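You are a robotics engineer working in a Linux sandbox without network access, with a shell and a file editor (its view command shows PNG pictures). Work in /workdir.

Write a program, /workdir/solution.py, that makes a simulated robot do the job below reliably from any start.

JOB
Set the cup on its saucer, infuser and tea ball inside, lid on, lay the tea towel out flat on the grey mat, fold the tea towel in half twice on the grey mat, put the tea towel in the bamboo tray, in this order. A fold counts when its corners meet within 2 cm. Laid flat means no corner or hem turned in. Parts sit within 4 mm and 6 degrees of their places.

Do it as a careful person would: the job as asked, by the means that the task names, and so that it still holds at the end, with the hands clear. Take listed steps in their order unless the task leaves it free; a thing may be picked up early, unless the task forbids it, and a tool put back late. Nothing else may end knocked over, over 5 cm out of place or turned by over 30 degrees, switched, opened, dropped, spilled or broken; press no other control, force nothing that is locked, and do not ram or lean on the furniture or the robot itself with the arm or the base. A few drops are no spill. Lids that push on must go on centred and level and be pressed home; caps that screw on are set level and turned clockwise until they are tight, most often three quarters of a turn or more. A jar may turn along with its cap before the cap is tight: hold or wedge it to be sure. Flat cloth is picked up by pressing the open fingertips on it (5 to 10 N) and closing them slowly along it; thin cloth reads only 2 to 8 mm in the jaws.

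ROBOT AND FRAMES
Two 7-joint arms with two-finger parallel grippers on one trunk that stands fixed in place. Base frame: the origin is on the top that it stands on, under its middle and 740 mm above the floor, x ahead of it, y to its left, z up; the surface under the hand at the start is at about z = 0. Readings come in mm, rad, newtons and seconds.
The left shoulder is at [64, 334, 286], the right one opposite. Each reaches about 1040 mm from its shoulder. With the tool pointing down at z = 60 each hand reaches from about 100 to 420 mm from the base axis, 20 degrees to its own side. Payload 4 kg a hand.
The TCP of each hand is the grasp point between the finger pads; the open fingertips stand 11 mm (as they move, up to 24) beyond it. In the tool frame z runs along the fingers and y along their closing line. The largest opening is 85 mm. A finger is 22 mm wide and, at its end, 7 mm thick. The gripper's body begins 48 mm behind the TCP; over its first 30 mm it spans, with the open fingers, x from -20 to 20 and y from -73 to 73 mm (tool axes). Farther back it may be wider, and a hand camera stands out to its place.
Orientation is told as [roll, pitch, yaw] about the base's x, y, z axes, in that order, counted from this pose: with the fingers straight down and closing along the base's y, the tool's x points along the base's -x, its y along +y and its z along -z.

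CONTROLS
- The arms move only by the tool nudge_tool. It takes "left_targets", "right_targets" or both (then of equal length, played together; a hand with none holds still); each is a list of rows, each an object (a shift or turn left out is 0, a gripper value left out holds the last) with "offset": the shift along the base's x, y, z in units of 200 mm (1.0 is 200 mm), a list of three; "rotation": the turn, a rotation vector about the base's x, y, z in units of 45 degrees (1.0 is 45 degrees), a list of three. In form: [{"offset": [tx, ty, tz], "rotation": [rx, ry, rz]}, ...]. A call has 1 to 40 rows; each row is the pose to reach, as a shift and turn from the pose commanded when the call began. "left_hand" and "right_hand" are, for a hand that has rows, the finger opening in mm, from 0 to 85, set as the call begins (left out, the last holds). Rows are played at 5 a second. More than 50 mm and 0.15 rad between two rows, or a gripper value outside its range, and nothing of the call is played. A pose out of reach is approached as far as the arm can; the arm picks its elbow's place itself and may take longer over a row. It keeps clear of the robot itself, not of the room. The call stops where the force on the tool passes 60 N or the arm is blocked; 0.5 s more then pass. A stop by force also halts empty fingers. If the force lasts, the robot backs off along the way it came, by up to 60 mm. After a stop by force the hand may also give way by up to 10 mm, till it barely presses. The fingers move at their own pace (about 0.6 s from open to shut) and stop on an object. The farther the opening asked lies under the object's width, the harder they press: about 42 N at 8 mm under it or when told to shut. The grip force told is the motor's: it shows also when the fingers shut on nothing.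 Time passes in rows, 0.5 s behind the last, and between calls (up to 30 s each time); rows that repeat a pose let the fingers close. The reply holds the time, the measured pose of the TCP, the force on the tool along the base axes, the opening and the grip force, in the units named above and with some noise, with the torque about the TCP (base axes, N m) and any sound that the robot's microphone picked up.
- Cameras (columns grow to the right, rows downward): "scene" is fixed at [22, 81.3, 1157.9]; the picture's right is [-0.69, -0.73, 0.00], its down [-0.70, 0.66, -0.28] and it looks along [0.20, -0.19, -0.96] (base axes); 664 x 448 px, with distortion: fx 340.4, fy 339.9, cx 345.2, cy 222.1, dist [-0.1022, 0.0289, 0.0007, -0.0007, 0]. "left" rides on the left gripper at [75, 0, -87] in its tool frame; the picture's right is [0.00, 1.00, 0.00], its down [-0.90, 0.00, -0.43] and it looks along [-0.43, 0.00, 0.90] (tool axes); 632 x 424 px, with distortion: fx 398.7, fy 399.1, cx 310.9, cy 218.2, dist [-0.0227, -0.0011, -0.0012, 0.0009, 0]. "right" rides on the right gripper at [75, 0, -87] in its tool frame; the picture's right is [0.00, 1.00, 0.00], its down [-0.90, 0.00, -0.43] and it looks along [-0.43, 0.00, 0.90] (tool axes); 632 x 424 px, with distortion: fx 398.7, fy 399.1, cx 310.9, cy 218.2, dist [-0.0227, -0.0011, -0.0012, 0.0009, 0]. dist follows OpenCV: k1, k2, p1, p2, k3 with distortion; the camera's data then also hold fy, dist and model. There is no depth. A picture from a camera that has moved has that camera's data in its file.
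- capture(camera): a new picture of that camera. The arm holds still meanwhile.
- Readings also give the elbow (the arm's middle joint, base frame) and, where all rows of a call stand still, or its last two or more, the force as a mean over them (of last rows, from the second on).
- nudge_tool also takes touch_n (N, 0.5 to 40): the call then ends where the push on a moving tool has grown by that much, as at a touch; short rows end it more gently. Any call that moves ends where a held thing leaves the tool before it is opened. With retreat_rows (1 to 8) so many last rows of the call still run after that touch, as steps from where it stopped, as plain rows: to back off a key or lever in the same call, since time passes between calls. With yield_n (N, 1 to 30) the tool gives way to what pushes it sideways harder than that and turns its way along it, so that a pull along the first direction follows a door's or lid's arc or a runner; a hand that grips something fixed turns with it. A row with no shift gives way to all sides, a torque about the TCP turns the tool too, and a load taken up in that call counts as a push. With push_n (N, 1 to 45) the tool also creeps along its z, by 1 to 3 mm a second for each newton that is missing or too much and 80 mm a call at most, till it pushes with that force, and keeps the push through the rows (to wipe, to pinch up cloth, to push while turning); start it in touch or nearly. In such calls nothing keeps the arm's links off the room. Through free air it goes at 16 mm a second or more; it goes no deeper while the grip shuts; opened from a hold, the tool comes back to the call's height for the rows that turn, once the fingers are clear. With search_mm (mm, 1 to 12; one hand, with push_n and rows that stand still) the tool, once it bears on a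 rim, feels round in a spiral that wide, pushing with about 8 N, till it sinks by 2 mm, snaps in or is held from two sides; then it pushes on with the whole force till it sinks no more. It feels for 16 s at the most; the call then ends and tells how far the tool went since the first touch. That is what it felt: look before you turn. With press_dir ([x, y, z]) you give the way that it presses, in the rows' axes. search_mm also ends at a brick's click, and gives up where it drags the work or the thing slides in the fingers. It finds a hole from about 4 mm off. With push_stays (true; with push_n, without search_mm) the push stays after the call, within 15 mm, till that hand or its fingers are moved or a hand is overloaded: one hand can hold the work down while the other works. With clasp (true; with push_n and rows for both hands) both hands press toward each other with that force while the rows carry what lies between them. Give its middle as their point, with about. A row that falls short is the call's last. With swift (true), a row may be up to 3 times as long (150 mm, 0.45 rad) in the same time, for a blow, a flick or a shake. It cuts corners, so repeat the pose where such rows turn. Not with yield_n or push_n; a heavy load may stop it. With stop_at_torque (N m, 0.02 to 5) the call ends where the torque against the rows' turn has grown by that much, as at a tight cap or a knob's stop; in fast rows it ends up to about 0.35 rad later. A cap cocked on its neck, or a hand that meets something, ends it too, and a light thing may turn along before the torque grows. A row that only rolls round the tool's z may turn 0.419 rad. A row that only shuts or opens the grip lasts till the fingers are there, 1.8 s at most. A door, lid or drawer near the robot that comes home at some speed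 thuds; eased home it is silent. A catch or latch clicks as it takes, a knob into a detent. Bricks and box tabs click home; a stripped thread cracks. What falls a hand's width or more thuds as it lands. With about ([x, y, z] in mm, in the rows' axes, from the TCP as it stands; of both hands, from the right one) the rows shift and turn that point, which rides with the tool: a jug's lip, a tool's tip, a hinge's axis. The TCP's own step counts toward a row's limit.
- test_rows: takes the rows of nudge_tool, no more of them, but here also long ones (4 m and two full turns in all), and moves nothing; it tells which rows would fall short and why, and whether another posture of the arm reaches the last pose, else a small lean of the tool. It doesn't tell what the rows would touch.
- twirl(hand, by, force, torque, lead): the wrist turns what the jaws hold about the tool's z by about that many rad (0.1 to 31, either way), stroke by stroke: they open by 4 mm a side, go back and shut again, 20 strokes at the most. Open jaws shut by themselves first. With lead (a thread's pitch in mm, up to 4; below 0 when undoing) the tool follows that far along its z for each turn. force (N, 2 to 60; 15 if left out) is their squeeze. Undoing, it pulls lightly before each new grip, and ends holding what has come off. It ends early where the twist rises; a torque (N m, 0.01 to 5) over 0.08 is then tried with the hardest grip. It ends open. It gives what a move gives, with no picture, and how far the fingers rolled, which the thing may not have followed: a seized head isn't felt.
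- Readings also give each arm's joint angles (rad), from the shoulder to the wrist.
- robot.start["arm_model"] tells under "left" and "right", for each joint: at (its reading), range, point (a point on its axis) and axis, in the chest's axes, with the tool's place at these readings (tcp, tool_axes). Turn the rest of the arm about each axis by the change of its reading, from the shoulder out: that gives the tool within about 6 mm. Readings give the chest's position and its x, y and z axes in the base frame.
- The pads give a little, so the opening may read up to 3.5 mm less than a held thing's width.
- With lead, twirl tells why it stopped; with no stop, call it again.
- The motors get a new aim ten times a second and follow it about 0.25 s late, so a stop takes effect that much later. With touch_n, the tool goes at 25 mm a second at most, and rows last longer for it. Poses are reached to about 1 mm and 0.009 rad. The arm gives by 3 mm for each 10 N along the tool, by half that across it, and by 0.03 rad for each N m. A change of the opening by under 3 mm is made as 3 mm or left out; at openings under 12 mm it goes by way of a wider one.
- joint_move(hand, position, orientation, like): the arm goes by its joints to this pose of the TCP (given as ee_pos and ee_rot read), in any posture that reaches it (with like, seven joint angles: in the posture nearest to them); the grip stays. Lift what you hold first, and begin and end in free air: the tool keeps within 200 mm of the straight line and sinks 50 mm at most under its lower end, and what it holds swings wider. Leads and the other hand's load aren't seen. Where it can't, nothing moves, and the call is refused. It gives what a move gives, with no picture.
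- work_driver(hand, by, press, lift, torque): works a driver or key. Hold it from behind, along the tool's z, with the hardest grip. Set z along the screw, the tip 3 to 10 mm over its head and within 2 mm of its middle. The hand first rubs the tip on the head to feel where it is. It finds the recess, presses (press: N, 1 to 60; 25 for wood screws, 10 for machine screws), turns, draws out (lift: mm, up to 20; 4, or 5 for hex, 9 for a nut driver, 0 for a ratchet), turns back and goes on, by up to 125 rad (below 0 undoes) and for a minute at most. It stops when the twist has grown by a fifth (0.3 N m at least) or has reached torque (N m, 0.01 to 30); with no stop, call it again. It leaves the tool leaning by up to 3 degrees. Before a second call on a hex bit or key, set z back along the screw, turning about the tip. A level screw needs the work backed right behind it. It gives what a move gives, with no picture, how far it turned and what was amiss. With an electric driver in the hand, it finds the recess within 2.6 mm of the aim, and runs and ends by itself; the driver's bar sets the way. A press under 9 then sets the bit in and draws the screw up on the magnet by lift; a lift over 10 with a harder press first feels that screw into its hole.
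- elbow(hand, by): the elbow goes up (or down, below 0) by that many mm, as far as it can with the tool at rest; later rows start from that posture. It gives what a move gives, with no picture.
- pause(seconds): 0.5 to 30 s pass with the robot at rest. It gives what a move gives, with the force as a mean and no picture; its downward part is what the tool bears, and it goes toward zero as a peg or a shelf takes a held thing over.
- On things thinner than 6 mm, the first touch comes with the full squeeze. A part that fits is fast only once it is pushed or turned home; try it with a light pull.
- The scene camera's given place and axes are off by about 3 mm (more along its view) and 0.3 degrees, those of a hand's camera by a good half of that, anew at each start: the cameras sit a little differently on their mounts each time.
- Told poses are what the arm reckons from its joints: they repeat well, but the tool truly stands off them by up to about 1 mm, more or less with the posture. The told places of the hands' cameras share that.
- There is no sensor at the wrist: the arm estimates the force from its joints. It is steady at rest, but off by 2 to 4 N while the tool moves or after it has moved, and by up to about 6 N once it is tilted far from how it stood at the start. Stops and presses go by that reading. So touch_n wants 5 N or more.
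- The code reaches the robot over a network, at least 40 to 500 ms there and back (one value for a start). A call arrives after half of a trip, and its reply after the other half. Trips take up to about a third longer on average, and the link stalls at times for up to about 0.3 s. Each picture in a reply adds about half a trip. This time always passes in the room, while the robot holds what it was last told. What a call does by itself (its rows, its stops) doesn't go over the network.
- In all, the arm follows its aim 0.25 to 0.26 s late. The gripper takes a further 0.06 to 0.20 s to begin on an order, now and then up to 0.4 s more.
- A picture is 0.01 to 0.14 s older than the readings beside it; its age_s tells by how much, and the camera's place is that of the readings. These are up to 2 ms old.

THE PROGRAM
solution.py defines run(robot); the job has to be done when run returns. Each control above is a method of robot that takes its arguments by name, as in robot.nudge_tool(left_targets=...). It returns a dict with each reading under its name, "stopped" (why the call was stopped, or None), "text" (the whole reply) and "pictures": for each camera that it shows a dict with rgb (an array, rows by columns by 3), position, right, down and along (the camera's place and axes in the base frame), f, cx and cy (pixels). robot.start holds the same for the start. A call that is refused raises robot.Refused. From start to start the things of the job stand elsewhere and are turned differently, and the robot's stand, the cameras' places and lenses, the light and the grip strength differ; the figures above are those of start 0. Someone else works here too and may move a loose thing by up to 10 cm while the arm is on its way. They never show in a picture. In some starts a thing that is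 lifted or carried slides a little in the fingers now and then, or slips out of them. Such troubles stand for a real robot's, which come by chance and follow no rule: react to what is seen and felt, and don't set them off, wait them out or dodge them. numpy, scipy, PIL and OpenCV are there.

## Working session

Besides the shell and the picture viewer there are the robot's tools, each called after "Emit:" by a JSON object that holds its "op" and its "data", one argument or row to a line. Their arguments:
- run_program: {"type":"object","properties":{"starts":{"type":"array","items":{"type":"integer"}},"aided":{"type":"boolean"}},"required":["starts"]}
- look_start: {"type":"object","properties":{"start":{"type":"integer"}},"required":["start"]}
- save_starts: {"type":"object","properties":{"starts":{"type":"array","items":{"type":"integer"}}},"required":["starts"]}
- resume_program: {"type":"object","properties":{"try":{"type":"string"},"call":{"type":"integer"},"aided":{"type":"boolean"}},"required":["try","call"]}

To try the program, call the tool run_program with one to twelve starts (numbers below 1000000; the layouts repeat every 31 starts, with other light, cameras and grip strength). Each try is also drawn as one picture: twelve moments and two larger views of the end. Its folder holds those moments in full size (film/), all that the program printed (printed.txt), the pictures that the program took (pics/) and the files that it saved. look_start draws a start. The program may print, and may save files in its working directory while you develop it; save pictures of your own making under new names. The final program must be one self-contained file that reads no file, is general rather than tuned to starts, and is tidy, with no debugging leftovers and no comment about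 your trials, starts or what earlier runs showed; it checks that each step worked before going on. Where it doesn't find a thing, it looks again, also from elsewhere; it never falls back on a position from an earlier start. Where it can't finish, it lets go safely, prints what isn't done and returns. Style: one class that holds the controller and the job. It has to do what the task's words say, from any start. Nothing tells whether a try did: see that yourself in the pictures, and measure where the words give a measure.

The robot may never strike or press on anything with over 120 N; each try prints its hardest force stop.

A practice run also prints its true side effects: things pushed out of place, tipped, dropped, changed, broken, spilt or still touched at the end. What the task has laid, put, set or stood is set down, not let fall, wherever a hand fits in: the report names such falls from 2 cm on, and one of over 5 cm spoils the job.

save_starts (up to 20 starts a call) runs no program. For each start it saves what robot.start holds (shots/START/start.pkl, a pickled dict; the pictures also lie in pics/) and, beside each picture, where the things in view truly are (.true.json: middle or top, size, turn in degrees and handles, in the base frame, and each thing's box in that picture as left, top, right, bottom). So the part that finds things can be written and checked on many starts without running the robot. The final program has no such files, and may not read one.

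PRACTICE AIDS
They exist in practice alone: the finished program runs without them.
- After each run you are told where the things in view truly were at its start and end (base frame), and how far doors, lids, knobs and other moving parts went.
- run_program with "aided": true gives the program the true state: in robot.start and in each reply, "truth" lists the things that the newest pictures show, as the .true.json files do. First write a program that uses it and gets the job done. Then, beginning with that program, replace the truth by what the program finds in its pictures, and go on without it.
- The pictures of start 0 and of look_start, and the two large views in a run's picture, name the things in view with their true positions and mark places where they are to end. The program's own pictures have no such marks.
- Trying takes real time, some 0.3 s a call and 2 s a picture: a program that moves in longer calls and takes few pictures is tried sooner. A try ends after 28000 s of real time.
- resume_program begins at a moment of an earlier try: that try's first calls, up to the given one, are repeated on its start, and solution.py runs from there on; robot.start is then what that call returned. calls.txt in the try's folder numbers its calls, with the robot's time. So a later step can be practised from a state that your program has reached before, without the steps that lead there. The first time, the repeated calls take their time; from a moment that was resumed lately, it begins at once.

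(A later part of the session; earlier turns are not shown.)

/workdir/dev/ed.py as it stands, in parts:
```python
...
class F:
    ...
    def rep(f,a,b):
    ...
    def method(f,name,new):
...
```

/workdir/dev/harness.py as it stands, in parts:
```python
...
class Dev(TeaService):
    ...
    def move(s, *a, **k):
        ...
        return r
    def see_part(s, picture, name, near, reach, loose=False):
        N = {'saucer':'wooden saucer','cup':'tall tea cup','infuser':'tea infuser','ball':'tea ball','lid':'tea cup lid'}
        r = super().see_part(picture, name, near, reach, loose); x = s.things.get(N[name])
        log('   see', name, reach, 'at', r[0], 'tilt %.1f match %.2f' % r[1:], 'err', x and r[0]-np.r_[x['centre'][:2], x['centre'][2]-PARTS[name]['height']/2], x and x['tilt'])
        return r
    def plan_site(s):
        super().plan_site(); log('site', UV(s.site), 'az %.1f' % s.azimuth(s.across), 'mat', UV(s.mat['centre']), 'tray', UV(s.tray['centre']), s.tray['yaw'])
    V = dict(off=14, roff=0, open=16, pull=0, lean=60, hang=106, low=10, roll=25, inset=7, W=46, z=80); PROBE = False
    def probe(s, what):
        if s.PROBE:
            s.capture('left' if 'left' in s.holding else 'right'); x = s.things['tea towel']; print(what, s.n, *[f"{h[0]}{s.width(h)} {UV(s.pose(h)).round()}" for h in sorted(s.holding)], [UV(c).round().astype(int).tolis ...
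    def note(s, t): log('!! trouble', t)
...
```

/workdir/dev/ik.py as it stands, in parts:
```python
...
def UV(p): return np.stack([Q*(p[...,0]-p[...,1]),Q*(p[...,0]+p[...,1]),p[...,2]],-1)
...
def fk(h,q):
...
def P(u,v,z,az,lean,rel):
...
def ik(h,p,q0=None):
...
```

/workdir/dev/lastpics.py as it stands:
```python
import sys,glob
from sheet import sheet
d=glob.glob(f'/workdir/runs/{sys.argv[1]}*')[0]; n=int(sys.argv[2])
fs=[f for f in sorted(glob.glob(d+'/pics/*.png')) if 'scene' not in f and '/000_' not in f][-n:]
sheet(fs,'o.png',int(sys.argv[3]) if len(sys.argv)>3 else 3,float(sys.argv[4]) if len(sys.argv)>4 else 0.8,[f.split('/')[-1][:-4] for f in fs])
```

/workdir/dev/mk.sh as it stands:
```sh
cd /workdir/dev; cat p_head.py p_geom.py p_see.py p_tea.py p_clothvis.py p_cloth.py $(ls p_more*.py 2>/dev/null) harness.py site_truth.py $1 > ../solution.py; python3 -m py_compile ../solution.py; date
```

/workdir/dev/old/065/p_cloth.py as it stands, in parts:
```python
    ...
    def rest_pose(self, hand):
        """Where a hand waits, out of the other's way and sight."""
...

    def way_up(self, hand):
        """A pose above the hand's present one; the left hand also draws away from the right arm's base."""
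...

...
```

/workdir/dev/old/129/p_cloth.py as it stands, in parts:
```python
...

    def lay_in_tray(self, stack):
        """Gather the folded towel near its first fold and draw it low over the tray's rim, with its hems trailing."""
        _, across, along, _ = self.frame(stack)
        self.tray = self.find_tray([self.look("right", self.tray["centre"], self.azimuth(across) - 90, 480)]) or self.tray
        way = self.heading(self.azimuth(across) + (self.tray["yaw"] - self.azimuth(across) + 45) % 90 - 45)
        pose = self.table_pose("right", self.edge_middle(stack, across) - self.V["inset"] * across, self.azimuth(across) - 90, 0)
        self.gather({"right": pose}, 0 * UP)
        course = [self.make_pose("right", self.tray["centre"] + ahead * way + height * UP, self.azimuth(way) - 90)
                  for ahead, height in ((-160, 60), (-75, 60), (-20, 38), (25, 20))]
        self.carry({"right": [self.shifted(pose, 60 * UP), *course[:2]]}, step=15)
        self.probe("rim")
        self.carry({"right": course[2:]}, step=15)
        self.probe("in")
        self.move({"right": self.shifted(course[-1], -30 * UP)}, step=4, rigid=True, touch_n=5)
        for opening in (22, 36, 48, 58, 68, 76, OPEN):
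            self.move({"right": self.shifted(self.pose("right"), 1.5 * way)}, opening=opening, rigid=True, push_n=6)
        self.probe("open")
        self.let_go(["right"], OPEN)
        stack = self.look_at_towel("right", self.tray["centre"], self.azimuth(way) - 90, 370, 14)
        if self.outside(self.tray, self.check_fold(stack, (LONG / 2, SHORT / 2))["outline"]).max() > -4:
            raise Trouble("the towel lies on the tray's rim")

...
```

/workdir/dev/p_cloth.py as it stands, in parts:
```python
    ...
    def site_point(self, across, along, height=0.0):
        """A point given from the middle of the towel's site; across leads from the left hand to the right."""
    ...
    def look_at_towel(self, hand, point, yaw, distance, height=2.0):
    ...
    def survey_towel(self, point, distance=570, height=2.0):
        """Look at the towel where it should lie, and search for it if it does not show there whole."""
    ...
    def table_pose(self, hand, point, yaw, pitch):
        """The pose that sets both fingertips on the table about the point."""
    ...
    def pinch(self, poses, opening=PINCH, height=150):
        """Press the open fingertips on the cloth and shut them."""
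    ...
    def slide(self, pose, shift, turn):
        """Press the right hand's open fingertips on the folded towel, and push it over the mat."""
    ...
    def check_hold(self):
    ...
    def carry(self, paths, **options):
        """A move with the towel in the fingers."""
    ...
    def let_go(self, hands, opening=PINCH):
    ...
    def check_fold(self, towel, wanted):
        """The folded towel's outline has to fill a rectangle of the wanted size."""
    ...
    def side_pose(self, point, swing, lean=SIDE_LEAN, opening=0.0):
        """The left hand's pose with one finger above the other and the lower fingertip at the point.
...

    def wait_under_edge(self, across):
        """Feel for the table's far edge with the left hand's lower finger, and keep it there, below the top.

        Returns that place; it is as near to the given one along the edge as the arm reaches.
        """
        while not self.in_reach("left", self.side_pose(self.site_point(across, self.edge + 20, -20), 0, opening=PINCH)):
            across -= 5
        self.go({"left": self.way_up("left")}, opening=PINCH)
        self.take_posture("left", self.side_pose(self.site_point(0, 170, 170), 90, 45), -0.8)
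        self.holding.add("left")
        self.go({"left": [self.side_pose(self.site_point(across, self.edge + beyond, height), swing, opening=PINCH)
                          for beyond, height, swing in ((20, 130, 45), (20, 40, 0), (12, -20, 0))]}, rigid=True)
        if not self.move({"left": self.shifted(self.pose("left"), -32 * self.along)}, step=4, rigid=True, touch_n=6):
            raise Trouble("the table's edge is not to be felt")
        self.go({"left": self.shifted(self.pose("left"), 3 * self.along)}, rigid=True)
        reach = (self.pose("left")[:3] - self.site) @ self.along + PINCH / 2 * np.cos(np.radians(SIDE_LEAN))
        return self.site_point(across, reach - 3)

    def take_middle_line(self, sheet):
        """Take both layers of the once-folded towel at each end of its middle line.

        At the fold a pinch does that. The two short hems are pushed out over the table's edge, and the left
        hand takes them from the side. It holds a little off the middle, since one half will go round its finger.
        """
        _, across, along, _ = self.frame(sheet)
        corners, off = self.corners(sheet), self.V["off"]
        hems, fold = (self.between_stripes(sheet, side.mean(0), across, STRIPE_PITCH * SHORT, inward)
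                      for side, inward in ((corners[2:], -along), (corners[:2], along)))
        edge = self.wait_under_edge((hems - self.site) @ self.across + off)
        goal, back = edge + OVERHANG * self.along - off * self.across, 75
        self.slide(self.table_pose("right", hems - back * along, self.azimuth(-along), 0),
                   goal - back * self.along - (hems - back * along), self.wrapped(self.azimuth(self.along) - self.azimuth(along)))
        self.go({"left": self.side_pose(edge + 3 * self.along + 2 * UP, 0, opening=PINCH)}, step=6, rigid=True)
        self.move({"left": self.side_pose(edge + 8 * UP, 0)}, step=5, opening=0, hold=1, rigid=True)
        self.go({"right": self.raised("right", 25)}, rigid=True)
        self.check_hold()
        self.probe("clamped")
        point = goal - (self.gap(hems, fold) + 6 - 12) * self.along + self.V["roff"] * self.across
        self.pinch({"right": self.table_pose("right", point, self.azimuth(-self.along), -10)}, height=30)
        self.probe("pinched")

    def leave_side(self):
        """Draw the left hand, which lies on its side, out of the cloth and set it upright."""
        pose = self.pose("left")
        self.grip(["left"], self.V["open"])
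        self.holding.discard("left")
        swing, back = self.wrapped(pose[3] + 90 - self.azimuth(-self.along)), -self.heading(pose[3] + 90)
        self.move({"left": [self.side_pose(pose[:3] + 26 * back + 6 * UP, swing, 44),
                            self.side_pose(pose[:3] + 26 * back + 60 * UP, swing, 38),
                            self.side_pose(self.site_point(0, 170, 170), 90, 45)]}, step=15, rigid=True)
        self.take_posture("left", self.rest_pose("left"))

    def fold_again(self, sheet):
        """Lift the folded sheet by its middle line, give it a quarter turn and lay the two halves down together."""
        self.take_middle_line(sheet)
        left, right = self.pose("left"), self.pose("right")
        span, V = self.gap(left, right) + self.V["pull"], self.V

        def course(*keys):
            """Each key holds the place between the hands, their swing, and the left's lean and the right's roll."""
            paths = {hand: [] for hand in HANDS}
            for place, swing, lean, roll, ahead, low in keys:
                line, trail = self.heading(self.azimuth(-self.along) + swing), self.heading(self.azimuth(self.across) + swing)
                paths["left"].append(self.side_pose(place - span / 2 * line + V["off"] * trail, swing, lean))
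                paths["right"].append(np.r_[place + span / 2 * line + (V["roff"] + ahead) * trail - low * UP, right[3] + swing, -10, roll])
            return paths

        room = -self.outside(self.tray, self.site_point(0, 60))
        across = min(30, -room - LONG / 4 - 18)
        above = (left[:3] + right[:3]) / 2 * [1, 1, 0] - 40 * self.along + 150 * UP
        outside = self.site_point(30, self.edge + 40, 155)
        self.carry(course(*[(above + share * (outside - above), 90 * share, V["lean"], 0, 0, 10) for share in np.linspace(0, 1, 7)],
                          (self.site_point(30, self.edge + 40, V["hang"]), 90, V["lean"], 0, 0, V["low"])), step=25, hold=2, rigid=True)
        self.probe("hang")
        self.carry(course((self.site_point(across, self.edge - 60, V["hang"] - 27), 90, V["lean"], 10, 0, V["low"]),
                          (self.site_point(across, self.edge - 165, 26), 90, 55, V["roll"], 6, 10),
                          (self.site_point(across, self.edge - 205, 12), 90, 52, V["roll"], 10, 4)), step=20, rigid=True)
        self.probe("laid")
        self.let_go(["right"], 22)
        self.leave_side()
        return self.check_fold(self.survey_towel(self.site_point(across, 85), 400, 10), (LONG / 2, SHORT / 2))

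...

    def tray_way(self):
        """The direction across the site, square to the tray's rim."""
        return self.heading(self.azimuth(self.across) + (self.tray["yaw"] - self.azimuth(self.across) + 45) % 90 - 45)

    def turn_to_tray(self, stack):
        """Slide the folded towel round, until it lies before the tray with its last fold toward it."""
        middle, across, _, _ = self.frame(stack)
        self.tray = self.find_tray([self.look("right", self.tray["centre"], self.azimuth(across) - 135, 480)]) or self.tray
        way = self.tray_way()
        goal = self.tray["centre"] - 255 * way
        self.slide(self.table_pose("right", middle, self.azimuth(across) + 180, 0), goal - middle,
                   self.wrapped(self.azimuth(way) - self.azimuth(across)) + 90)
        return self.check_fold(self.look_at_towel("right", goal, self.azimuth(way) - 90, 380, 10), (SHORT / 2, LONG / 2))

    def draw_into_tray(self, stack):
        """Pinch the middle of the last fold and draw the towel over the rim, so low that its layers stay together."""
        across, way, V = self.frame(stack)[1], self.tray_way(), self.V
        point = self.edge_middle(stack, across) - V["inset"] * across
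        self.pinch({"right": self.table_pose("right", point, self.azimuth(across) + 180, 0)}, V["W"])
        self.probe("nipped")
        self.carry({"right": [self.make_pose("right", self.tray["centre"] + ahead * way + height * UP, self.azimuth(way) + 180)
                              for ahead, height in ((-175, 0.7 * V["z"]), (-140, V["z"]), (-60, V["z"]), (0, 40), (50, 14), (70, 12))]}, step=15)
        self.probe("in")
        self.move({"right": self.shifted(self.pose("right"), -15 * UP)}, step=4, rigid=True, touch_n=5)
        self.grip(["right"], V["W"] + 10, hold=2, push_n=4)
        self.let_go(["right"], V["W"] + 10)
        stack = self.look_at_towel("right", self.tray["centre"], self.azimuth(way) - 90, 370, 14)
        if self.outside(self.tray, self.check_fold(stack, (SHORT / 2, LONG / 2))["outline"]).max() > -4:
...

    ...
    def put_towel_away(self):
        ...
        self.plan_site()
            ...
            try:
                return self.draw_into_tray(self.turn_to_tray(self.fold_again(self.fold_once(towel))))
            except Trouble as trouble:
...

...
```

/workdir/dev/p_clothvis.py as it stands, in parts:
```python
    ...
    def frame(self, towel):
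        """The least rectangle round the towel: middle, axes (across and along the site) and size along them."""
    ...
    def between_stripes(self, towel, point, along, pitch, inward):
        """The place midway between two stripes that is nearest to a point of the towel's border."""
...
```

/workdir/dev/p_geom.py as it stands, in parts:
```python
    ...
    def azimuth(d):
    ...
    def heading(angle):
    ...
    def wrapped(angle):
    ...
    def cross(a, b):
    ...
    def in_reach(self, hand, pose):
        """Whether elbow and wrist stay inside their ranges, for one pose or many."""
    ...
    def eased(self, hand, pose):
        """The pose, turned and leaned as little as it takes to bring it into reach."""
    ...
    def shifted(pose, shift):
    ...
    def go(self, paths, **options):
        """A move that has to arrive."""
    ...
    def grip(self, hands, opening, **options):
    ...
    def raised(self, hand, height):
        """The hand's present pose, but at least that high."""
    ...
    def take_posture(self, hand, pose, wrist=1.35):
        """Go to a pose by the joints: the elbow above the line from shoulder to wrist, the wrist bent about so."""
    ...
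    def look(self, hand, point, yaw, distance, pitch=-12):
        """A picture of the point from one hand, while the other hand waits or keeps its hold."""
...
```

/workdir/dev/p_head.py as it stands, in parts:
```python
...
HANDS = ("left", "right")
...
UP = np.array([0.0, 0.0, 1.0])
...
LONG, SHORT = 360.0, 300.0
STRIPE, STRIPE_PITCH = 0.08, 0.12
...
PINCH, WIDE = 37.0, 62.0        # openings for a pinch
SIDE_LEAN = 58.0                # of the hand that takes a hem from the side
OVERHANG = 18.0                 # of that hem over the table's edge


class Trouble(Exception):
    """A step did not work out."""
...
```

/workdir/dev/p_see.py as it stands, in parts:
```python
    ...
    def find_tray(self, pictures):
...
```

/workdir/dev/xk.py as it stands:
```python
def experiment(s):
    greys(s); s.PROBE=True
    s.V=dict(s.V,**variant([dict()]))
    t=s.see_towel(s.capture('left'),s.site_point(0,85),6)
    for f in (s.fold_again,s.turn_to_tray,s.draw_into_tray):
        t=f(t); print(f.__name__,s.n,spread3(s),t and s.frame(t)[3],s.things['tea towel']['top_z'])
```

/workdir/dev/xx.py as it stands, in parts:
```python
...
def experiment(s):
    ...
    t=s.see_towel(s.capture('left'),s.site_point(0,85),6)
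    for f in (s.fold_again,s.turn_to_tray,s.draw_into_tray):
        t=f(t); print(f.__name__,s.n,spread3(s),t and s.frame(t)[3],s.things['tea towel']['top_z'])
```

View /workdir/dev/o.png

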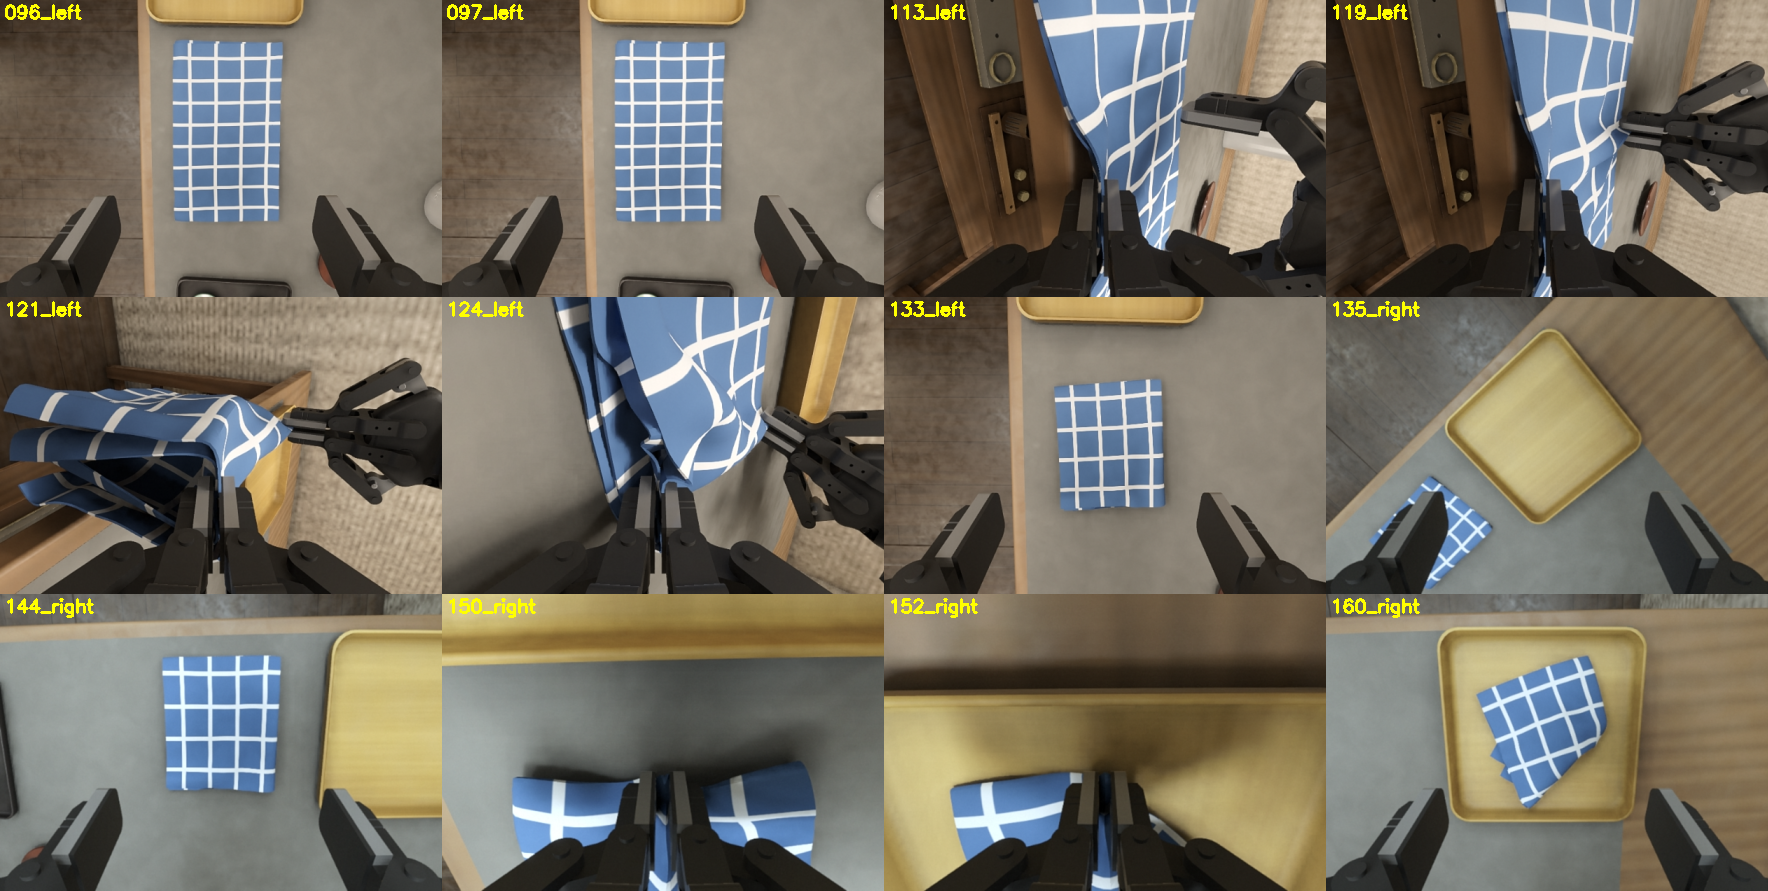

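```bash
cd /workdir/dev; cat > ik2.py <<'EOF'
from ik import *
def run(h,ps,flip):
    q,e=ik(h,ps[0])
    if flip:
        q=q+[0,0,0,0,-np.pi*np.sign(q[4]),-2*q[5],-np.pi*np.sign(q[6])]
    for a,b in zip(ps,ps[1:]):
        for p in np.linspace(a,b,5)[1:]: q,e=ik(h,p,q)
        pts=UV(fk(h,q)[0]); print(np.degrees(q),'err %.2f'%e,'wrist',pts[5])
rel=-90
for (U,Vv,E) in ((728,202,343),(617,254,394),(630,190,343)):
  for flip in (0,1):
    print(U,Vv,'flip',flip); u=U-70; L=58
    run('left',[P(350,E+20,140,-90,58,rel),P(350,E,0,-90,58,rel),P(350,E-30,170,-90,58,rel),P(350+(u-350)*.33,E-10,170,-60,L,rel),P(350+(u-350)*.67,E,170,-30,L,rel),P(u,Vv+160,170,0,L,rel),P(u,Vv+160,134,0,L,rel),P(u,Vv+60,107,0,L,rel),P(u,Vv-45,40,0,48,rel),P(u,Vv-72,20,0,42,rel),P(u-40,Vv-72,70,0,42,rel),P(u-100,Vv-30,170,0,30,rel)],flip)
EOF
python3 ik2.py
```

```text
728 202 flip 0
[ 12.  76.  -0.  55. -45.  90.  51.] err 0.00 wrist [350. 626. 177.]
[ 14.  58.   0.  62. -47.  96.  42.] err 0.00 wrist [350. 596. 347.]
[ 14.  53.  -0.  75. -63.  72.  34.] err 0.00 wrist [310. 578. 347.]
[ 22.  49.   0.  85. -88.  42.  31.] err 0.00 wrist [311. 484. 347.]
[  36.   52.   -0.   78. -134.   10.   49.] err 0.00 wrist [375. 362. 347.]
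[  36.   55.    0.   79. -146.   13.   62.] err 0.00 wrist [375. 362. 311.]
[  46.   57.    0.   80. -184.   15.   93.] err 0.00 wrist [375. 262. 284.]
[  56.   64.   -0.   68. -277.    8.  180.] err 0.00 wrist [410. 157. 263.]
[  58.   67.    0.   59. -326.   16.  228.] err 0.00 wrist [435. 130. 268.]
[  59.   58.    0.   70. -320.   14.  220.] err 0.00 wrist [395. 130. 318.]
[  55.   46.    0.   67. -352.   38.  255.] err 0.00 wrist [391. 172. 459.]
728 202 flip 1
[  12.   76.   -0.   55.  135.  -90. -129.] err 0.00 wrist [350. 626. 177.]
[  14.   58.   -0.   62.  133.  -96. -138.] err 0.00 wrist [350. 596. 347.]
[  14.   53.   -0.   75.  117.  -72. -146.] err 0.00 wrist [310. 578. 347.]
[  22.   49.    0.   85.   93.  -42. -149.] err 0.00 wrist [312. 484. 347.]
[  36.   52.   -0.   78.   46.  -10. -131.] err 0.00 wrist [375. 362. 347.]
[  36.   55.    0.   78.   34.  -13. -119.] err 0.00 wrist [375. 362. 311.]
[ 46.  57.   0.  80.  -4. -15. -87.] err 0.00 wrist [375. 262. 284.]
[ 56.  64.   0.  68. -96.  -8.  -1.] err 0.00 wrist [410. 157. 263.]
[  58.   67.    0.   59. -146.  -16.   47.] err 0.00 wrist [435. 130. 268.]
[  59.   58.    0.   70. -139.  -14.   40.] err 0.00 wrist [395. 130. 318.]
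[  55.   46.    0.   67. -172.  -38.   75.] err 0.00 wrist [391. 172. 459.]
617 254 flip 0
[  8.  80.   0.  44. -43.  97.  48.] err 0.00 wrist [350. 677. 177.]
[ 10.  62.   0.  53. -46. 102.  41.] err 0.00 wrist [350. 647. 347.]
[  8.  53.  -0.  75. -60.  76.  36.] err 0.00 wrist [274. 629. 347.]
[ 14.  45.   0.  95. -87.  48.  40.] err 0.00 wrist [237. 535. 347.]
[  28.   42.    0.  100. -142.   24.   64.] err 0.00 wrist [264. 414. 347.]
[  28.   47.    0.  101. -148.   28.   70.] err 0.00 wrist [264. 414. 311.]
[  40.   49.   -0.  105. -172.   31.   86.] err 0.00 wrist [264. 314. 284.]
[  53.   54.    0.   97. -198.   19.  102.] err 0.00 wrist [299. 209. 263.]
[  55.   55.    0.   90. -225.   10.  127.] err 0.00 wrist [324. 182. 268.]
[  56.   46.   -0.   99. -228.   10.  129.] err 0.00 wrist [284. 182. 318.]
[  51.   32.   -0.   95. -353.   24.  258.] err 0.00 wrist [280. 224. 459.]
617 254 flip 1
[   8.   80.    0.   44.  137.  -97. -132.] err 0.00 wrist [350. 677. 177.]
[  10.   62.    0.   53.  134. -102. -139.] err 0.00 wrist [350. 647. 347.]
[   8.   53.    0.   75.  120.  -76. -144.] err 0.00 wrist [274. 629. 347.]
[  14.   45.   -0.   95.   93.  -48. -140.] err 0.00 wrist [237. 535. 347.]
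[  28.   42.   -0.  100.   38.  -24. -116.] err 0.00 wrist [264. 414. 347.]
[  28.   47.   -0.  101.   32.  -28. -110.] err 0.00 wrist [264. 414. 311.]
[ 40.  49.   0. 105.   8. -31. -94.] err 0.00 wrist [264. 314. 284.]
[ 53.  54.   0.  97. -18. -19. -78.] err 0.00 wrist [299. 209. 263.]
[ 55.  55.   0.  90. -44. -10. -54.] err 0.00 wrist [324. 182. 268.]
[ 56.  46.   0.  99. -48. -10. -51.] err 0.00 wrist [284. 182. 318.]
[  51.   32.    0.   95. -172.  -24.   78.] err 0.00 wrist [280. 224. 459.]
630 190 flip 0
[ 12.  76.  -0.  55. -45.  90.  51.] err 0.00 wrist [350. 626. 177.]
[ 14.  58.   0.  62. -47.  96.  42.] err 0.00 wrist [350. 596. 347.]
[ 12.  50.   0.  82. -63.  71.  38.] err 0.00 wrist [278. 578. 347.]
[ 19.  43.  -0.  98. -94.  45.  43.] err 0.00 wrist [246. 484. 347.]
[  36.   42.   -0.  100. -159.   22.   75.] err 0.00 wrist [277. 350. 347.]
[  36.   46.    0.  101. -162.   26.   79.] err 0.00 wrist [277. 350. 311.]
[  48.   49.    0.  102. -185.   30.   93.] err 0.00 wrist [277. 250. 284.]
[  59.   55.    0.   91. -219.   17.  118.] err 0.00 wrist [312. 145. 263.]
[  62.   57.   -0.   84. -260.   11.  157.] err 0.00 wrist [337. 118. 268.]
[  63.   49.   -0.   93. -261.   12.  157.] err 0.00 wrist [297. 118. 318.]
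[  58.   34.    0.   90. -346.   28.  246.] err 0.00 wrist [293. 160. 459.]
630 190 flip 1
[  12.   76.   -0.   55.  135.  -90. -129.] err 0.00 wrist [350. 626. 177.]
[  14.   58.   -0.   62.  133.  -96. -138.] err 0.00 wrist [350. 596. 347.]
[  12.   50.   -0.   81.  117.  -71. -142.] err 0.00 wrist [278. 578. 347.]
[  19.   43.   -0.   98.   87.  -45. -137.] err 0.00 wrist [246. 484. 347.]
[  36.   42.    0.  100.   21.  -22. -105.] err 0.00 wrist [277. 350. 347.]
[  36.   46.   -0.  101.   18.  -26. -101.] err 0.00 wrist [277. 350. 311.]
[ 48.  49.   0. 102.  -5. -30. -87.] err 0.00 wrist [277. 250. 284.]
[ 59.  55.   0.  91. -39. -17. -62.] err 0.00 wrist [312. 145. 263.]
[ 62.  57.   0.  84. -79. -11. -23.] err 0.00 wrist [337. 118. 268.]
[ 63.  49.  -0.  93. -80. -12. -23.] err 0.00 wrist [297. 118. 318.]
[  58.   34.   -0.   90. -166.  -28.   66.] err 0.00 wrist [293. 160. 459.]
```

```bash
cd /workdir/dev; mkdir -p old/130; cp p_*.py harness.py old/130/; cat > e1.py <<'EOF'
from ed import F
with F('p_head.py') as f:
    f.rep("SIDE_LEAN = 58.0                # of the hand that takes a hem from the side\nOVERHANG = 18.0                 # of that hem over the table's edge\n",
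          "SIDE_LEAN, SIDE_OPENING = 58.0, 52.0            # of the hand that takes hems from the side\nOVERHANG = 18.0                 # of those hems over the table's edge\n")
with F('p_cloth.py') as f:
    f.method('wait_under_edge','''    def wait_under_edge(self, across):
        """Feel for the table's far edge with the left hand's lower finger, and keep it there, below the top.

        Returns that place; it is as near to the given one along the edge as the arm reaches.
        """
        def beside(beyond, height, swing=0):
            return self.side_pose(self.site_point(across, self.edge + beyond, height), swing, opening=SIDE_OPENING)

        while not self.in_reach("left", beside(20, -20)):
            across -= 5
        self.go({"left": self.way_up("left")}, opening=SIDE_OPENING)
        self.take_posture("left", self.side_pose(self.site_point(0, 170, 170), 90, 55), -0.8)
        self.holding.add("left")
        self.go({"left": [beside(20, 130, 45), beside(20, 40), beside(12, -20)]}, rigid=True)
        if not self.move({"left": beside(-20, -20)}, step=4, rigid=True, touch_n=6):
            raise Trouble("the table's edge is not to be felt")
        self.go({"left": self.shifted(self.pose("left"), 4 * self.along)}, rigid=True)
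        self.edge += (self.pose("left") - beside(4, -20))[:3] @ self.along
        return self.site_point(across, self.edge)
''')
    f.method('take_middle_line','''    def take_line(self, towel, hems, fold):
        """Take all layers of the folded towel at both ends of a line from its short hems to its first fold.

        At the fold a pinch does that. The hems are pushed out over the table's edge, where the left hand
        takes them from the side.
        """
        middle, _, along, _ = self.frame(towel)
        edge = self.wait_under_edge((hems - self.site) @ self.across)
        turn, handle = self.wrapped(self.azimuth(self.along) - self.azimuth(along)), middle + 15 * along
        pushed, fold = (edge + OVERHANG * self.along + Rotation.from_euler("z", turn, degrees=True).apply(point - hems)
                        for point in (handle, fold))
        self.slide(self.table_pose("right", handle, self.azimuth(-along), 0), pushed - handle, turn)
        self.go({"left": self.side_pose(edge + 4 * self.along, 0, opening=SIDE_OPENING)}, step=6, rigid=True)
        self.move({"left": self.side_pose(edge + 8 * UP, 0)}, step=5, opening=0, hold=1, rigid=True)
        self.go({"right": self.raised("right", 35)}, rigid=True)
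        self.check_hold()
        self.probe("clamped")
        self.pinch({"right": self.table_pose("right", fold + 9 * self.along, self.azimuth(-self.along), 0)}, height=35)
        self.probe("pinched")

    def lay_over(self, rim, way, across, end):
        """Lift what hangs from the held line, give it a quarter turn and draw it toward the robot over a rim.

        The line then runs that way. Its middle ends so far across, back and up from the rim's place, with the
        left hand's lean as the last figure.
        """
        left, right, V = self.pose("left"), self.pose("right"), self.V
        span, aside = (left - right)[:3] @ self.along, (right - left)[:3] @ self.across
        turn, trail = self.wrapped(self.azimuth(way) - self.azimuth(-self.along)), np.cross(UP, way)
        back, height, lean = end
        above = (left[:3] + right[:3]) / 2 * [1, 1, 0] - 40 * self.along + (rim[2] + 150) * UP
        outside = rim + 40 * trail + 150 * UP
        rising = [(above + share * (outside - above), share * turn, SIDE_LEAN, 0, 0, 10) for share in np.linspace(0, 1, 7)]
        hanging = [(rim + 40 * trail + V["hang"] * UP, turn, V["lean"], 0, 0, V["low"])]
        sinking = [(rim + across * way - far * trail + high * UP, turn, *rest) for far, high, *rest in (
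            (60, V["hang"] - 27, V["lean"], 10, 0, V["low"]), (back - 40, height + 14, lean + 4, V["roll"], 6, 10),
            (back, height, lean, V["roll"], 10, rim[2] + height - rim[2] / 7 - 8))]
        for keys in (rising + hanging, sinking):
            paths = {hand: [] for hand in HANDS}
            for place, swing, lean, roll, ahead, low in keys:
                line = self.heading(self.azimuth(-self.along) + swing)
                point = place + span / 2 * line + (aside + ahead) * np.cross(UP, line) - low * UP
                paths["left"].append(self.side_pose(place - span / 2 * line, swing, lean))
                paths["right"].append(self.eased("right", np.r_[point, right[3] + swing, 0, roll]))
            self.carry(paths, step=22, hold=2, rigid=True)
            self.probe("over")
        self.let_go(["right"], 22)
        self.leave_side()
''')
    f.method('leave_side','''    def leave_side(self):
        """Draw the left hand, which lies on its side, out of the cloth and set it upright."""
        pose = self.pose("left")
        self.grip(["left"], self.V["open"])
        self.holding.discard("left")
        swing, back = self.wrapped(pose[3] + 90 - self.azimuth(-self.along)), -self.heading(pose[3] + 90)
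        self.move({"left": [self.side_pose(pose[:3] + far * back + high * UP, swing, pose[5] - upright)
                            for far, high, upright in ((26, 14, 7), (30, 60, 12), (10, 160, 12))]}, step=18, rigid=True)
        self.take_posture("left", self.rest_pose("left"))
''')
    f.method('fold_again','''    def fold_again(self, sheet):
        """Lift the folded sheet by its middle line and lay the two halves down together.

        The left hand holds a little off the middle, since one half goes round its finger.
        """
        _, across, along, _ = self.frame(sheet)
        corners = self.corners(sheet)
        hems, fold = (self.between_stripes(sheet, side.mean(0), across, STRIPE_PITCH * SHORT, inward)
                      for side, inward in ((corners[2:], -along), (corners[:2], along)))
        self.take_line(sheet, hems + self.V["off"] * across, fold + self.V["roff"] * across)
        shift = min(30, self.outside(self.tray, self.site_point(0, 90)) - LONG / 4 - 18)
        self.lay_over(self.site_point(30, self.edge), self.across, shift - 30, (205, 12, 52))
        return self.check_fold(self.survey_towel(self.site_point(shift, 85), 400, 10), (LONG / 2, SHORT / 2))
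''')
    f.method('tray_way','')
    f.method('turn_to_tray','''    def turn_round(self, stack):
        """Slide the folded towel round, until its short hems face the table's far edge."""
        middle, across, _, _ = self.frame(stack)
        goal = self.site_point(0, 85)
        self.slide(self.table_pose("right", middle, self.azimuth(across), 0), goal - middle,
                   self.wrapped(self.azimuth(self.across) - self.azimuth(across)) - 90)
        return self.check_fold(self.survey_towel(goal, 400, 10), (SHORT / 2, LONG / 2))
''')
    f.method('draw_into_tray','''    def lay_in_tray(self, stack):
        """Lift the folded towel by its last fold and draw it over the tray's far rim."""
        _, across, along, _ = self.frame(stack)
        self.tray = self.find_tray([self.look("right", self.tray["centre"], self.azimuth(across) - 90, 480)]) or self.tray
        way = self.heading(self.azimuth(self.across) + (self.tray["yaw"] - self.azimuth(self.across) + 45) % 90 - 45)
        fold, _, _, hems = self.corners(stack)
        self.take_line(stack, hems + self.V["in_l"] * across, fold + self.V["in_r"] * across)
        rim = self.tray["centre"] + self.tray["half"][1] * np.cross(UP, way) + self.tray["top"] * UP
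        self.lay_over(rim + 8 * way, way, 0, (196, -7, 42))
        stack = self.look_at_towel("right", self.tray["centre"], self.azimuth(way) - 90, 370, 14)
        if self.outside(self.tray, self.check_fold(stack, (LONG / 2, SHORT / 2))["outline"]).max() > -4:
            raise Trouble("the towel lies on the tray's rim")
''')
    f.rep('self.draw_into_tray(self.turn_to_tray(','self.lay_in_tray(self.turn_round(')
with F('harness.py') as f:
    f.rep("V = dict(off=14, roff=0, open=16, pull=0, lean=60, hang=106, low=10, roll=25, inset=7, W=46, z=80)","V = dict(off=19, roff=3, open=16, lean=62, hang=112, low=10, roll=25, in_l=15, in_r=10)")
EOF
python3 e1.py; sed -i 's/s.turn_to_tray,s.draw_into_tray/s.turn_round,s.lay_in_tray/' xk.py
cat xlib2.py xk.py > xx.py; bash mk.sh xx.py
```

```text
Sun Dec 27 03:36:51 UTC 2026
```

Emit:
{"op": "resume_program", "data": {
  "try": "061_start1",
  "call": 71,
  "aided": true
}}

```text
start 1: the program ran to its end; ended at 356 s after 75 calls; force stops 0; side effects: none; picture: runs/131_start1/film.png
truly, at the start (base frame, mm): wooden saucer middle [117.0, -133.0, 8.0], turned -60.0 degrees; tall tea cup middle [160.0, 39.0, 39.0], turned 42.0 degrees; tea infuser middle [99.0, 108.0, 29.0], turned 42.0 degrees; tea ball middle [170.0, 171.0, 16.0], turned 42.0 degrees; tea cup lid middle [231.0, 103.0, 19.0], turned 42.0 degrees; tea towel middle [531.0, -667.0, 18.0], its own corners [[549.0, -780.0, 1.0], [497.0, -696.0, 3.0], [507.0, -511.0, 1.0], [498.0, -713.0, 6.0]], 20% lying open; grey mat top [300.0, -223.0, 0.0], turned 135.0 degrees; towel basket top [629.0, -344.0, 4.0], turned 134.0 degrees; bamboo tray middle [629.0, -344.0, 14.0], turned 134.0 degrees
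truly, at the end (base frame, mm): wooden saucer middle [117.0, -133.0, 8.0], turned -60.0 degrees; tall tea cup middle [160.0, 39.0, 39.0], turned 42.0 degrees; tea infuser middle [99.0, 108.0, 29.0], turned 42.0 degrees; tea ball middle [170.0, 171.0, 16.0], turned 42.0 degrees; tea cup lid middle [231.0, 103.0, 19.0], turned 42.0 degrees; tea towel middle [619.0, -350.0, 8.0], its own corners [[604.0, -243.0, 7.0], [594.0, -245.0, 7.0], [599.0, -243.0, 5.0], [617.0, -242.0, 13.0]], 27% lying open; grey mat top [300.0, -223.0, 0.0], turned 135.0 degrees; towel basket top [629.0, -344.0, 4.0], turned 134.0 degrees; bamboo tray middle [629.0, -344.0, 14.0], turned 134.0 degrees; black tray middle [164.0, 103.0, 7.0], turned 132.0 degrees
variant {}
clamped 15 l2.4 [410. 335.  18.] [[250, 359, 0], [535, 355, -3], [541, 353, -3], [252, 356, -7]]
pinched 20 l2.4 [410. 335.  18.] r3.5 [395. 193.   2.] [[250, 348, 2], [537, 345, 1], [542, 343, 1], [252, 348, 0]]
over 22 l2.4 [355. 380. 112.] r4.0 [498. 365.  99.] [[329, 367, -23], [320, 391, 17], [320, 377, 3], [346, 378, -32]]
over 24 l2.4 [355. 135.  14.] r4.0 [498. 130.   9.] [[327, 250, 3], [320, 239, 2], [320, 243, 1], [335, 257, 6]]
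fold_again 32 ('spread 23 3d 23', [[320, 252, 2], [312, 244, 3], [313, 247, 1], [329, 260, 7]]) [183.1 154.8] 19.0
turn_round 41 ('spread 22 3d 23', [[460, 300, 2], [452, 306, 3], [455, 305, 1], [467, 291, 8]]) [154.  183.2] 16.0
clamped 58 l4.0 [328. 340.   8.] [[459, 357, 1], [450, 364, -3], [454, 363, -5], [467, 349, 4]]
pinched 63 l4.0 [328. 340.   8.] r4.0 [326. 193.   3.] [[460, 350, 2], [452, 359, -2], [455, 356, -4], [468, 341, 4]]
over 65 l4.0 [628. 364. 140.] r3.5 [775. 357. 127.] [[590, 378, 33], [587, 396, 63], [590, 380, 48], [600, 390, 26]]
over 67 l4.0 [622. 126.  21.] r3.5 [769. 132.  13.] [[599, 255, 6], [593, 242, 6], [593, 249, 5], [607, 264, 10]]
lay_in_tray 75 ('spread 23 3d 24', [[599, 255, 7], [593, 247, 7], [595, 252, 5], [607, 265, 13]]) None 21.0
```

```bash
cd /workdir/dev; grep -v "tw180 \[.*tw180\| cap " ../runs/131_start1/log.txt | cut -c1-200 | sed 's/stopped in row.*/STOP/'; python3 lastpics.py 131_start1 12 4 0.7
```

```text
site [396.4 128.4   0. ]
   seen 1 whole True area 0.485 [([544, 111], 0.51), ([548, 286], 0.8), ([248, 288], 0.76), ([249, 110], 0.43)]
#2 t=177.4  L[377.1 213.9 339.4] tw186 [-20.   0.] w52.0 F[-1 -1 -2]
#3 t=183.6 joint_move L[396.8 298.2 169.3] tw268 [-0. 55.] w52.0 F[ 0 -3 -1] [0.232, 0.614, -0.651, 2.258, -0.34, -0.651, -0.998]
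#4 t=187.5  L[406.9 343.8   2.9] tw174 [ 0. 58.] w52.0 F[0 0 1]
#5 t=189.9  L[406.7 327.2   2.3] tw175 [ 0. 58.] w52.5 F[0 1 1] STOP
#6 t=191.0  L[406.8 330.7   1.9] tw175 [-0. 58.] w52.0 F[-1 -1  0]
#7 t=194.7  R[398.  214.8 150.1] tw197 [-0. -0.] w85.1 F[1 0 0] E[419. -48. 655.]
#8 t=196.1  R[396.4 214.9  11.6] tw197 [ 0. -0.] w85.1 F[ 1  0 -1] E[446.  35. 598.]
#9 t=198.4  R[397.7 214.7 -11.1] tw197 [-0.  0.] w85.1 F[-1 -1  3] E[447.  49. 586.] STOP
#10 t=199.7  R[397.8 214.9 -11.4] tw197 [-0.  0.] w85.6 F[-2 -2  8] E[447.  49. 585.]
#11 t=201.8  R[393.5 282.7 -11.4] tw194 [-1.  0.] w85.6 F[-5 -6 10] E[444.  81. 560.]
#12 t=203.4  L[405.  331.9  12.6] tw175 [ 0. 59.] w49.9 F[  6   4 -17]
#13 t=204.8  L[409.8 338.9  18.6] tw173 [-1. 58.] w2.4 F[3 3 1]
#14 t=206.7  R[391.6 285.5  30.6] tw194 [-0.  0.] w85.1 F[-1  0 -1] E[439.  61. 580.]
#16 t=208.8  R[393.9 190.8  34.6] tw197 [-0.  0.] w36.8 F[ 0  0 -1] E[435.   8. 621.]
#17 t=209.9  R[394.3 190.7  11.7] tw197 [0. 0.] w36.8 F[-1  1  0] E[438.  26. 608.]
#18 t=211.7  R[395.  191.1   1.1] tw197 [-0.  0.] w36.8 F[0 0 2] E[439.  33. 603.] STOP
#19 t=214.2  R[395.  192.8   1.9] tw197 [-0. -0.] w3.5 F[-1  0  7] E[439.  32. 603.]
#21 t=220.8  L[355.4 380.2 112.3] tw259 [-0. 62.] w2.4 F[ 1 -4  0] R[497.7 364.8  98.9] tw292 [1. 0.] w4.0 F[ 0  0 -1] E[525.  62. 513.]
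#23 t=225.5  L[355.1 134.8  13.9] tw284 [-0. 52.] w2.4 F[1 0 4] R[497.7 129.9   8.6] tw304 [-0. 25.] w4.0 F[2 1 1] E[474. -35. 623.]
#25 t=227.6  R[497.6 129.8   8.5] tw304 [-0. 25.] w22.1 F[2 1 0] E[474. -35. 623.]
#26 t=229.3  R[498.1 104.6  62.5] tw307 [-0. 25.] w22.1 F[0 1 0] E[ 444. -116.  664.]
#27 t=230.9  L[355.4 134.4  14.4] tw284 [-0. 52.] w15.2 F[ 0 -2  0]
#28 t=233.9  L[344.9 136.8 172.3] tw284 [-0. 40.] w15.7 F[ 0 -2  0]
#29 t=242.0 joint_move L[145.  462.8 240. ] tw180 [-0.  0.] w15.7 F[-1 -3  1] [-0.005, 0.248, -0.349, 1.735, 0.091, 1.171, -0.093]
#30 t=243.7  L[145.2 462.6 239.6] tw180 [-0.  0.] w15.7 F[-1 -3  1] R[497.2 104.  160.2] tw307 [-0. 25.] w22.1 F[ 2  0 -1] E[ 322. -143.  701.]
#31 t=249.9  L[404.6 214.6 271. ] tw186 [-20.  -0.] w85.1 F[ 0 -1 -1] R[725.  -30.8 300. ] tw180 [-0. -0.] w85.1 F[0 2 0] E[414.  15. 626.]
   seen 2 whole True area 0.247 []
   fold size [183.1 154.8] fill 0.942 at [401.4 179.6   0. ] az -47.5
   TRUE fold_again spread 23 [[1, -6, -5, 10], [-1, 7, 4, -9], [2, 3, 1, 7]] 0.27 19.0
#33 t=253.9  L[146.1 461.6 239.7] tw180 [0. 0.] w85.1 F[ 0 -1  0]
#34 t=259.0  R[400.9 179.6 150.3] tw286 [0. 0.] w85.1 F[0 0 0] E[266. -31. 675.]
#35 t=260.4  R[403.  179.7  11.6] tw286 [-0. -0.] w85.1 F[ 0  1 -1] E[298.  66. 618.]
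#36 t=262.7  R[401.2 180.2  -8.9] tw286 [-0.  0.] w85.1 F[0 1 1] E[305.  80. 607.] STOP
#37 t=264.2  R[401.6 180.5  -9.8] tw286 [-0.  1.] w85.6 F[-1  1  8] E[307.  79. 607.]
#38 t=267.6  R[396.6 214.4 -10.4] tw197 [-0. -0.] w86.7 F[-2 -1  9] E[212. 122. 560.]
#39 t=270.0  L[145.4 462.7 239.7] tw180 [0. 0.] w85.1 F[0 0 0] R[396.  213.4 155.3] tw196 [-0.  0.] w85.1 F[ 1  0 -1] E[187.  28. 634.]
#40 t=273.7  L[374.5 212.8 270. ] tw186 [-20.   0.] w85.1 F[-1  0 -2] R[724.7 -31.8 300.2] tw180 [0. 0.] w85.1 F[0 2 0] E[416.  25. 619.]
   seen 3 whole True area 0.247 [([450, 308], 0.35), ([312, 297], 0.36)]
   fold size [154.  183.2] fill 0.944 at [391.2 213.6   0. ] az -43.6
   TRUE turn_round spread 23 [[1, -7, -3, 9], [1, -6, -5, 10], [2, 3, 1, 8]] 0.27 16.0
#42 t=278.0  L[145.3 463.1 240.5] tw180 [-0. -0.] w85.1 F[ 0 -1  0] R[688.2 231.1 349.3] tw225 [-12.   0.] w85.1 F[ 1  0 -1] E[404.  42. 612.]
#44 t=280.8  L[145.3 463.1 240.5] tw180 [-0. -0.] w52.5 F[0 0 0]
#45 t=287.0 joint_move L[396.  298.7 169.5] tw267 [-0. 55.] w52.5 F[ 0 -3  0] [0.218, 0.614, -0.665, 2.257, -0.351, -0.641, -0.981]
#46 t=290.8  L[329.2 338.1   2.5] tw174 [ 0. 58.] w52.5 F[0 0 0]
#47 t=292.9  L[328.5 327.5   2.6] tw175 [ 0. 58.] w52.5 F[0 1 1] STOP
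#48 t=294.0  L[328.3 330.7   2.5] tw174 [ 0. 58.] w52.5 F[0 0 1]
#49 t=296.6  R[390.2 228.4 149.6] tw196 [0. 0.] w85.1 F[ 0 -2  0] E[181.  41. 624.]
#50 t=305.2 joint_move R[390.4 228.  150.4] tw197 [0. 0.] w85.1 F[0 0 0] E[380. -30. 661.] [0.243, 0.476, -0.396, 1.74, 0.22, 0.97, 0.082]
#51 t=306.6  R[391.4 229.   11.7] tw197 [-0.  0.] w85.1 F[0 0 0] E[404.  52. 605.]
#52 t=308.8  R[391.  228.5  -9. ] tw197 [-0.  0.] w85.1 F[-1 -1  2] E[405.  66. 593.] STOP
#53 t=310.0  R[391.2 228.8  -9.8] tw196 [-0.  0.] w85.6 F[-2 -2  8] E[405.  67. 593.]
#54 t=312.0  R[389.4 286.8 -10.2] tw193 [-0.  0.] w86.4 F[-3 -3 10] E[402.  93. 570.]
#55 t=313.6  L[328.6 330.8  22.8] tw174 [ 0. 58.] w52.5 F[ 0 -1  0]
#56 t=315.5  L[327.9 340.1   8. ] tw172 [-0. 58.] w4.0 F[-1 -1  2]
#57 t=316.6  R[389.1 286.7  30.4] tw193 [-0.  0.] w85.1 F[ 0 -1 -2] E[399.  71. 592.]
#59 t=319.4  R[325.  194.2  33.7] tw187 [ 0. -0.] w36.8 F[0 0 0] E[359.  32. 633.]
#60 t=320.6  R[326.1 192.5  11.9] tw187 [-0. -0.] w36.8 F[-1  1  0] E[359.  47. 623.]
#61 t=322.4  R[326.2 192.7   2.1] tw187 [-0.  0.] w36.8 F[0 2 2] E[356.  56. 617.] STOP
#62 t=324.4  R[326.1 193.4   2.8] tw187 [-0.  0.] w4.0 F[0 0 8] E[355.  55. 618.]
#64 t=333.8  L[628.1 363.7 139.6] tw263 [-0. 62.] w4.0 F[ 0 -3  0] R[774.6 356.5 126.6] tw311 [6. 7.] w3.5 F[-1  1 -1] E[566.  53. 468.]
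#66 t=338.2  L[622.2 126.2  21.3] tw279 [ 0. 42.] w4.0 F[ 0 -3 -2] R[769.3 131.6  12.6] tw325 [-0. 25.] w3.5 F[ 1  1 -1] E[ 635. -223.  503.]
#68 t=340.1  R[769.3 131.6  12.6] tw325 [-0. 25.] w21.6 F[ 1  0 -1] E[ 635. -223.  503.]
#69 t=341.4  R[768.7 106.2  67.4] tw327 [-0. 25.] w21.6 F[ 1  0 -1] E[ 610. -252.  534.]
#70 t=342.6  L[622.2 126.5  21.5] tw279 [-0. 42.] w16.0 F[ 0 -2 -1]
#71 t=345.6  L[611.5 126.7 180.9] tw279 [ 0. 30.] w16.0 F[-2 -2 -1]
#72 t=350.5 joint_move L[145.4 463.5 240. ] tw180 [-0.  0.] w16.0 F[1 1 0] [0.035, 0.244, -0.298, 1.733, 0.079, 1.173, -0.084]
#73 t=351.8  L[145.3 463.4 240. ] tw180 [-0.  0.] w16.0 F[1 1 0] R[769.  105.8 159.9] tw327 [-0. 25.] w21.6 F[ 2  0 -1] E[ 576. -259.  574.]
#74 t=355.4  L[144.8 462.7 240.3] tw180 [-0.  0.] w85.1 F[1 0 0] R[690.1 213.8 241.3] tw224 [-12.   0.] w85.1 F[ 0 -1 -2] E[490. -91. 634.]
   seen 4 whole True area 0.243 [([777, 264], 0.82)]
   fold size [181.3 154. ] fill 0.940 at [688.3 190.5   0. ] az -44.1
   TRUE lay_in_tray spread 24 [[0, -6, -3, 9], [-1, 8, 3, -10], [7, 7, 5, 13]] 0.27 21.0
real 589
```

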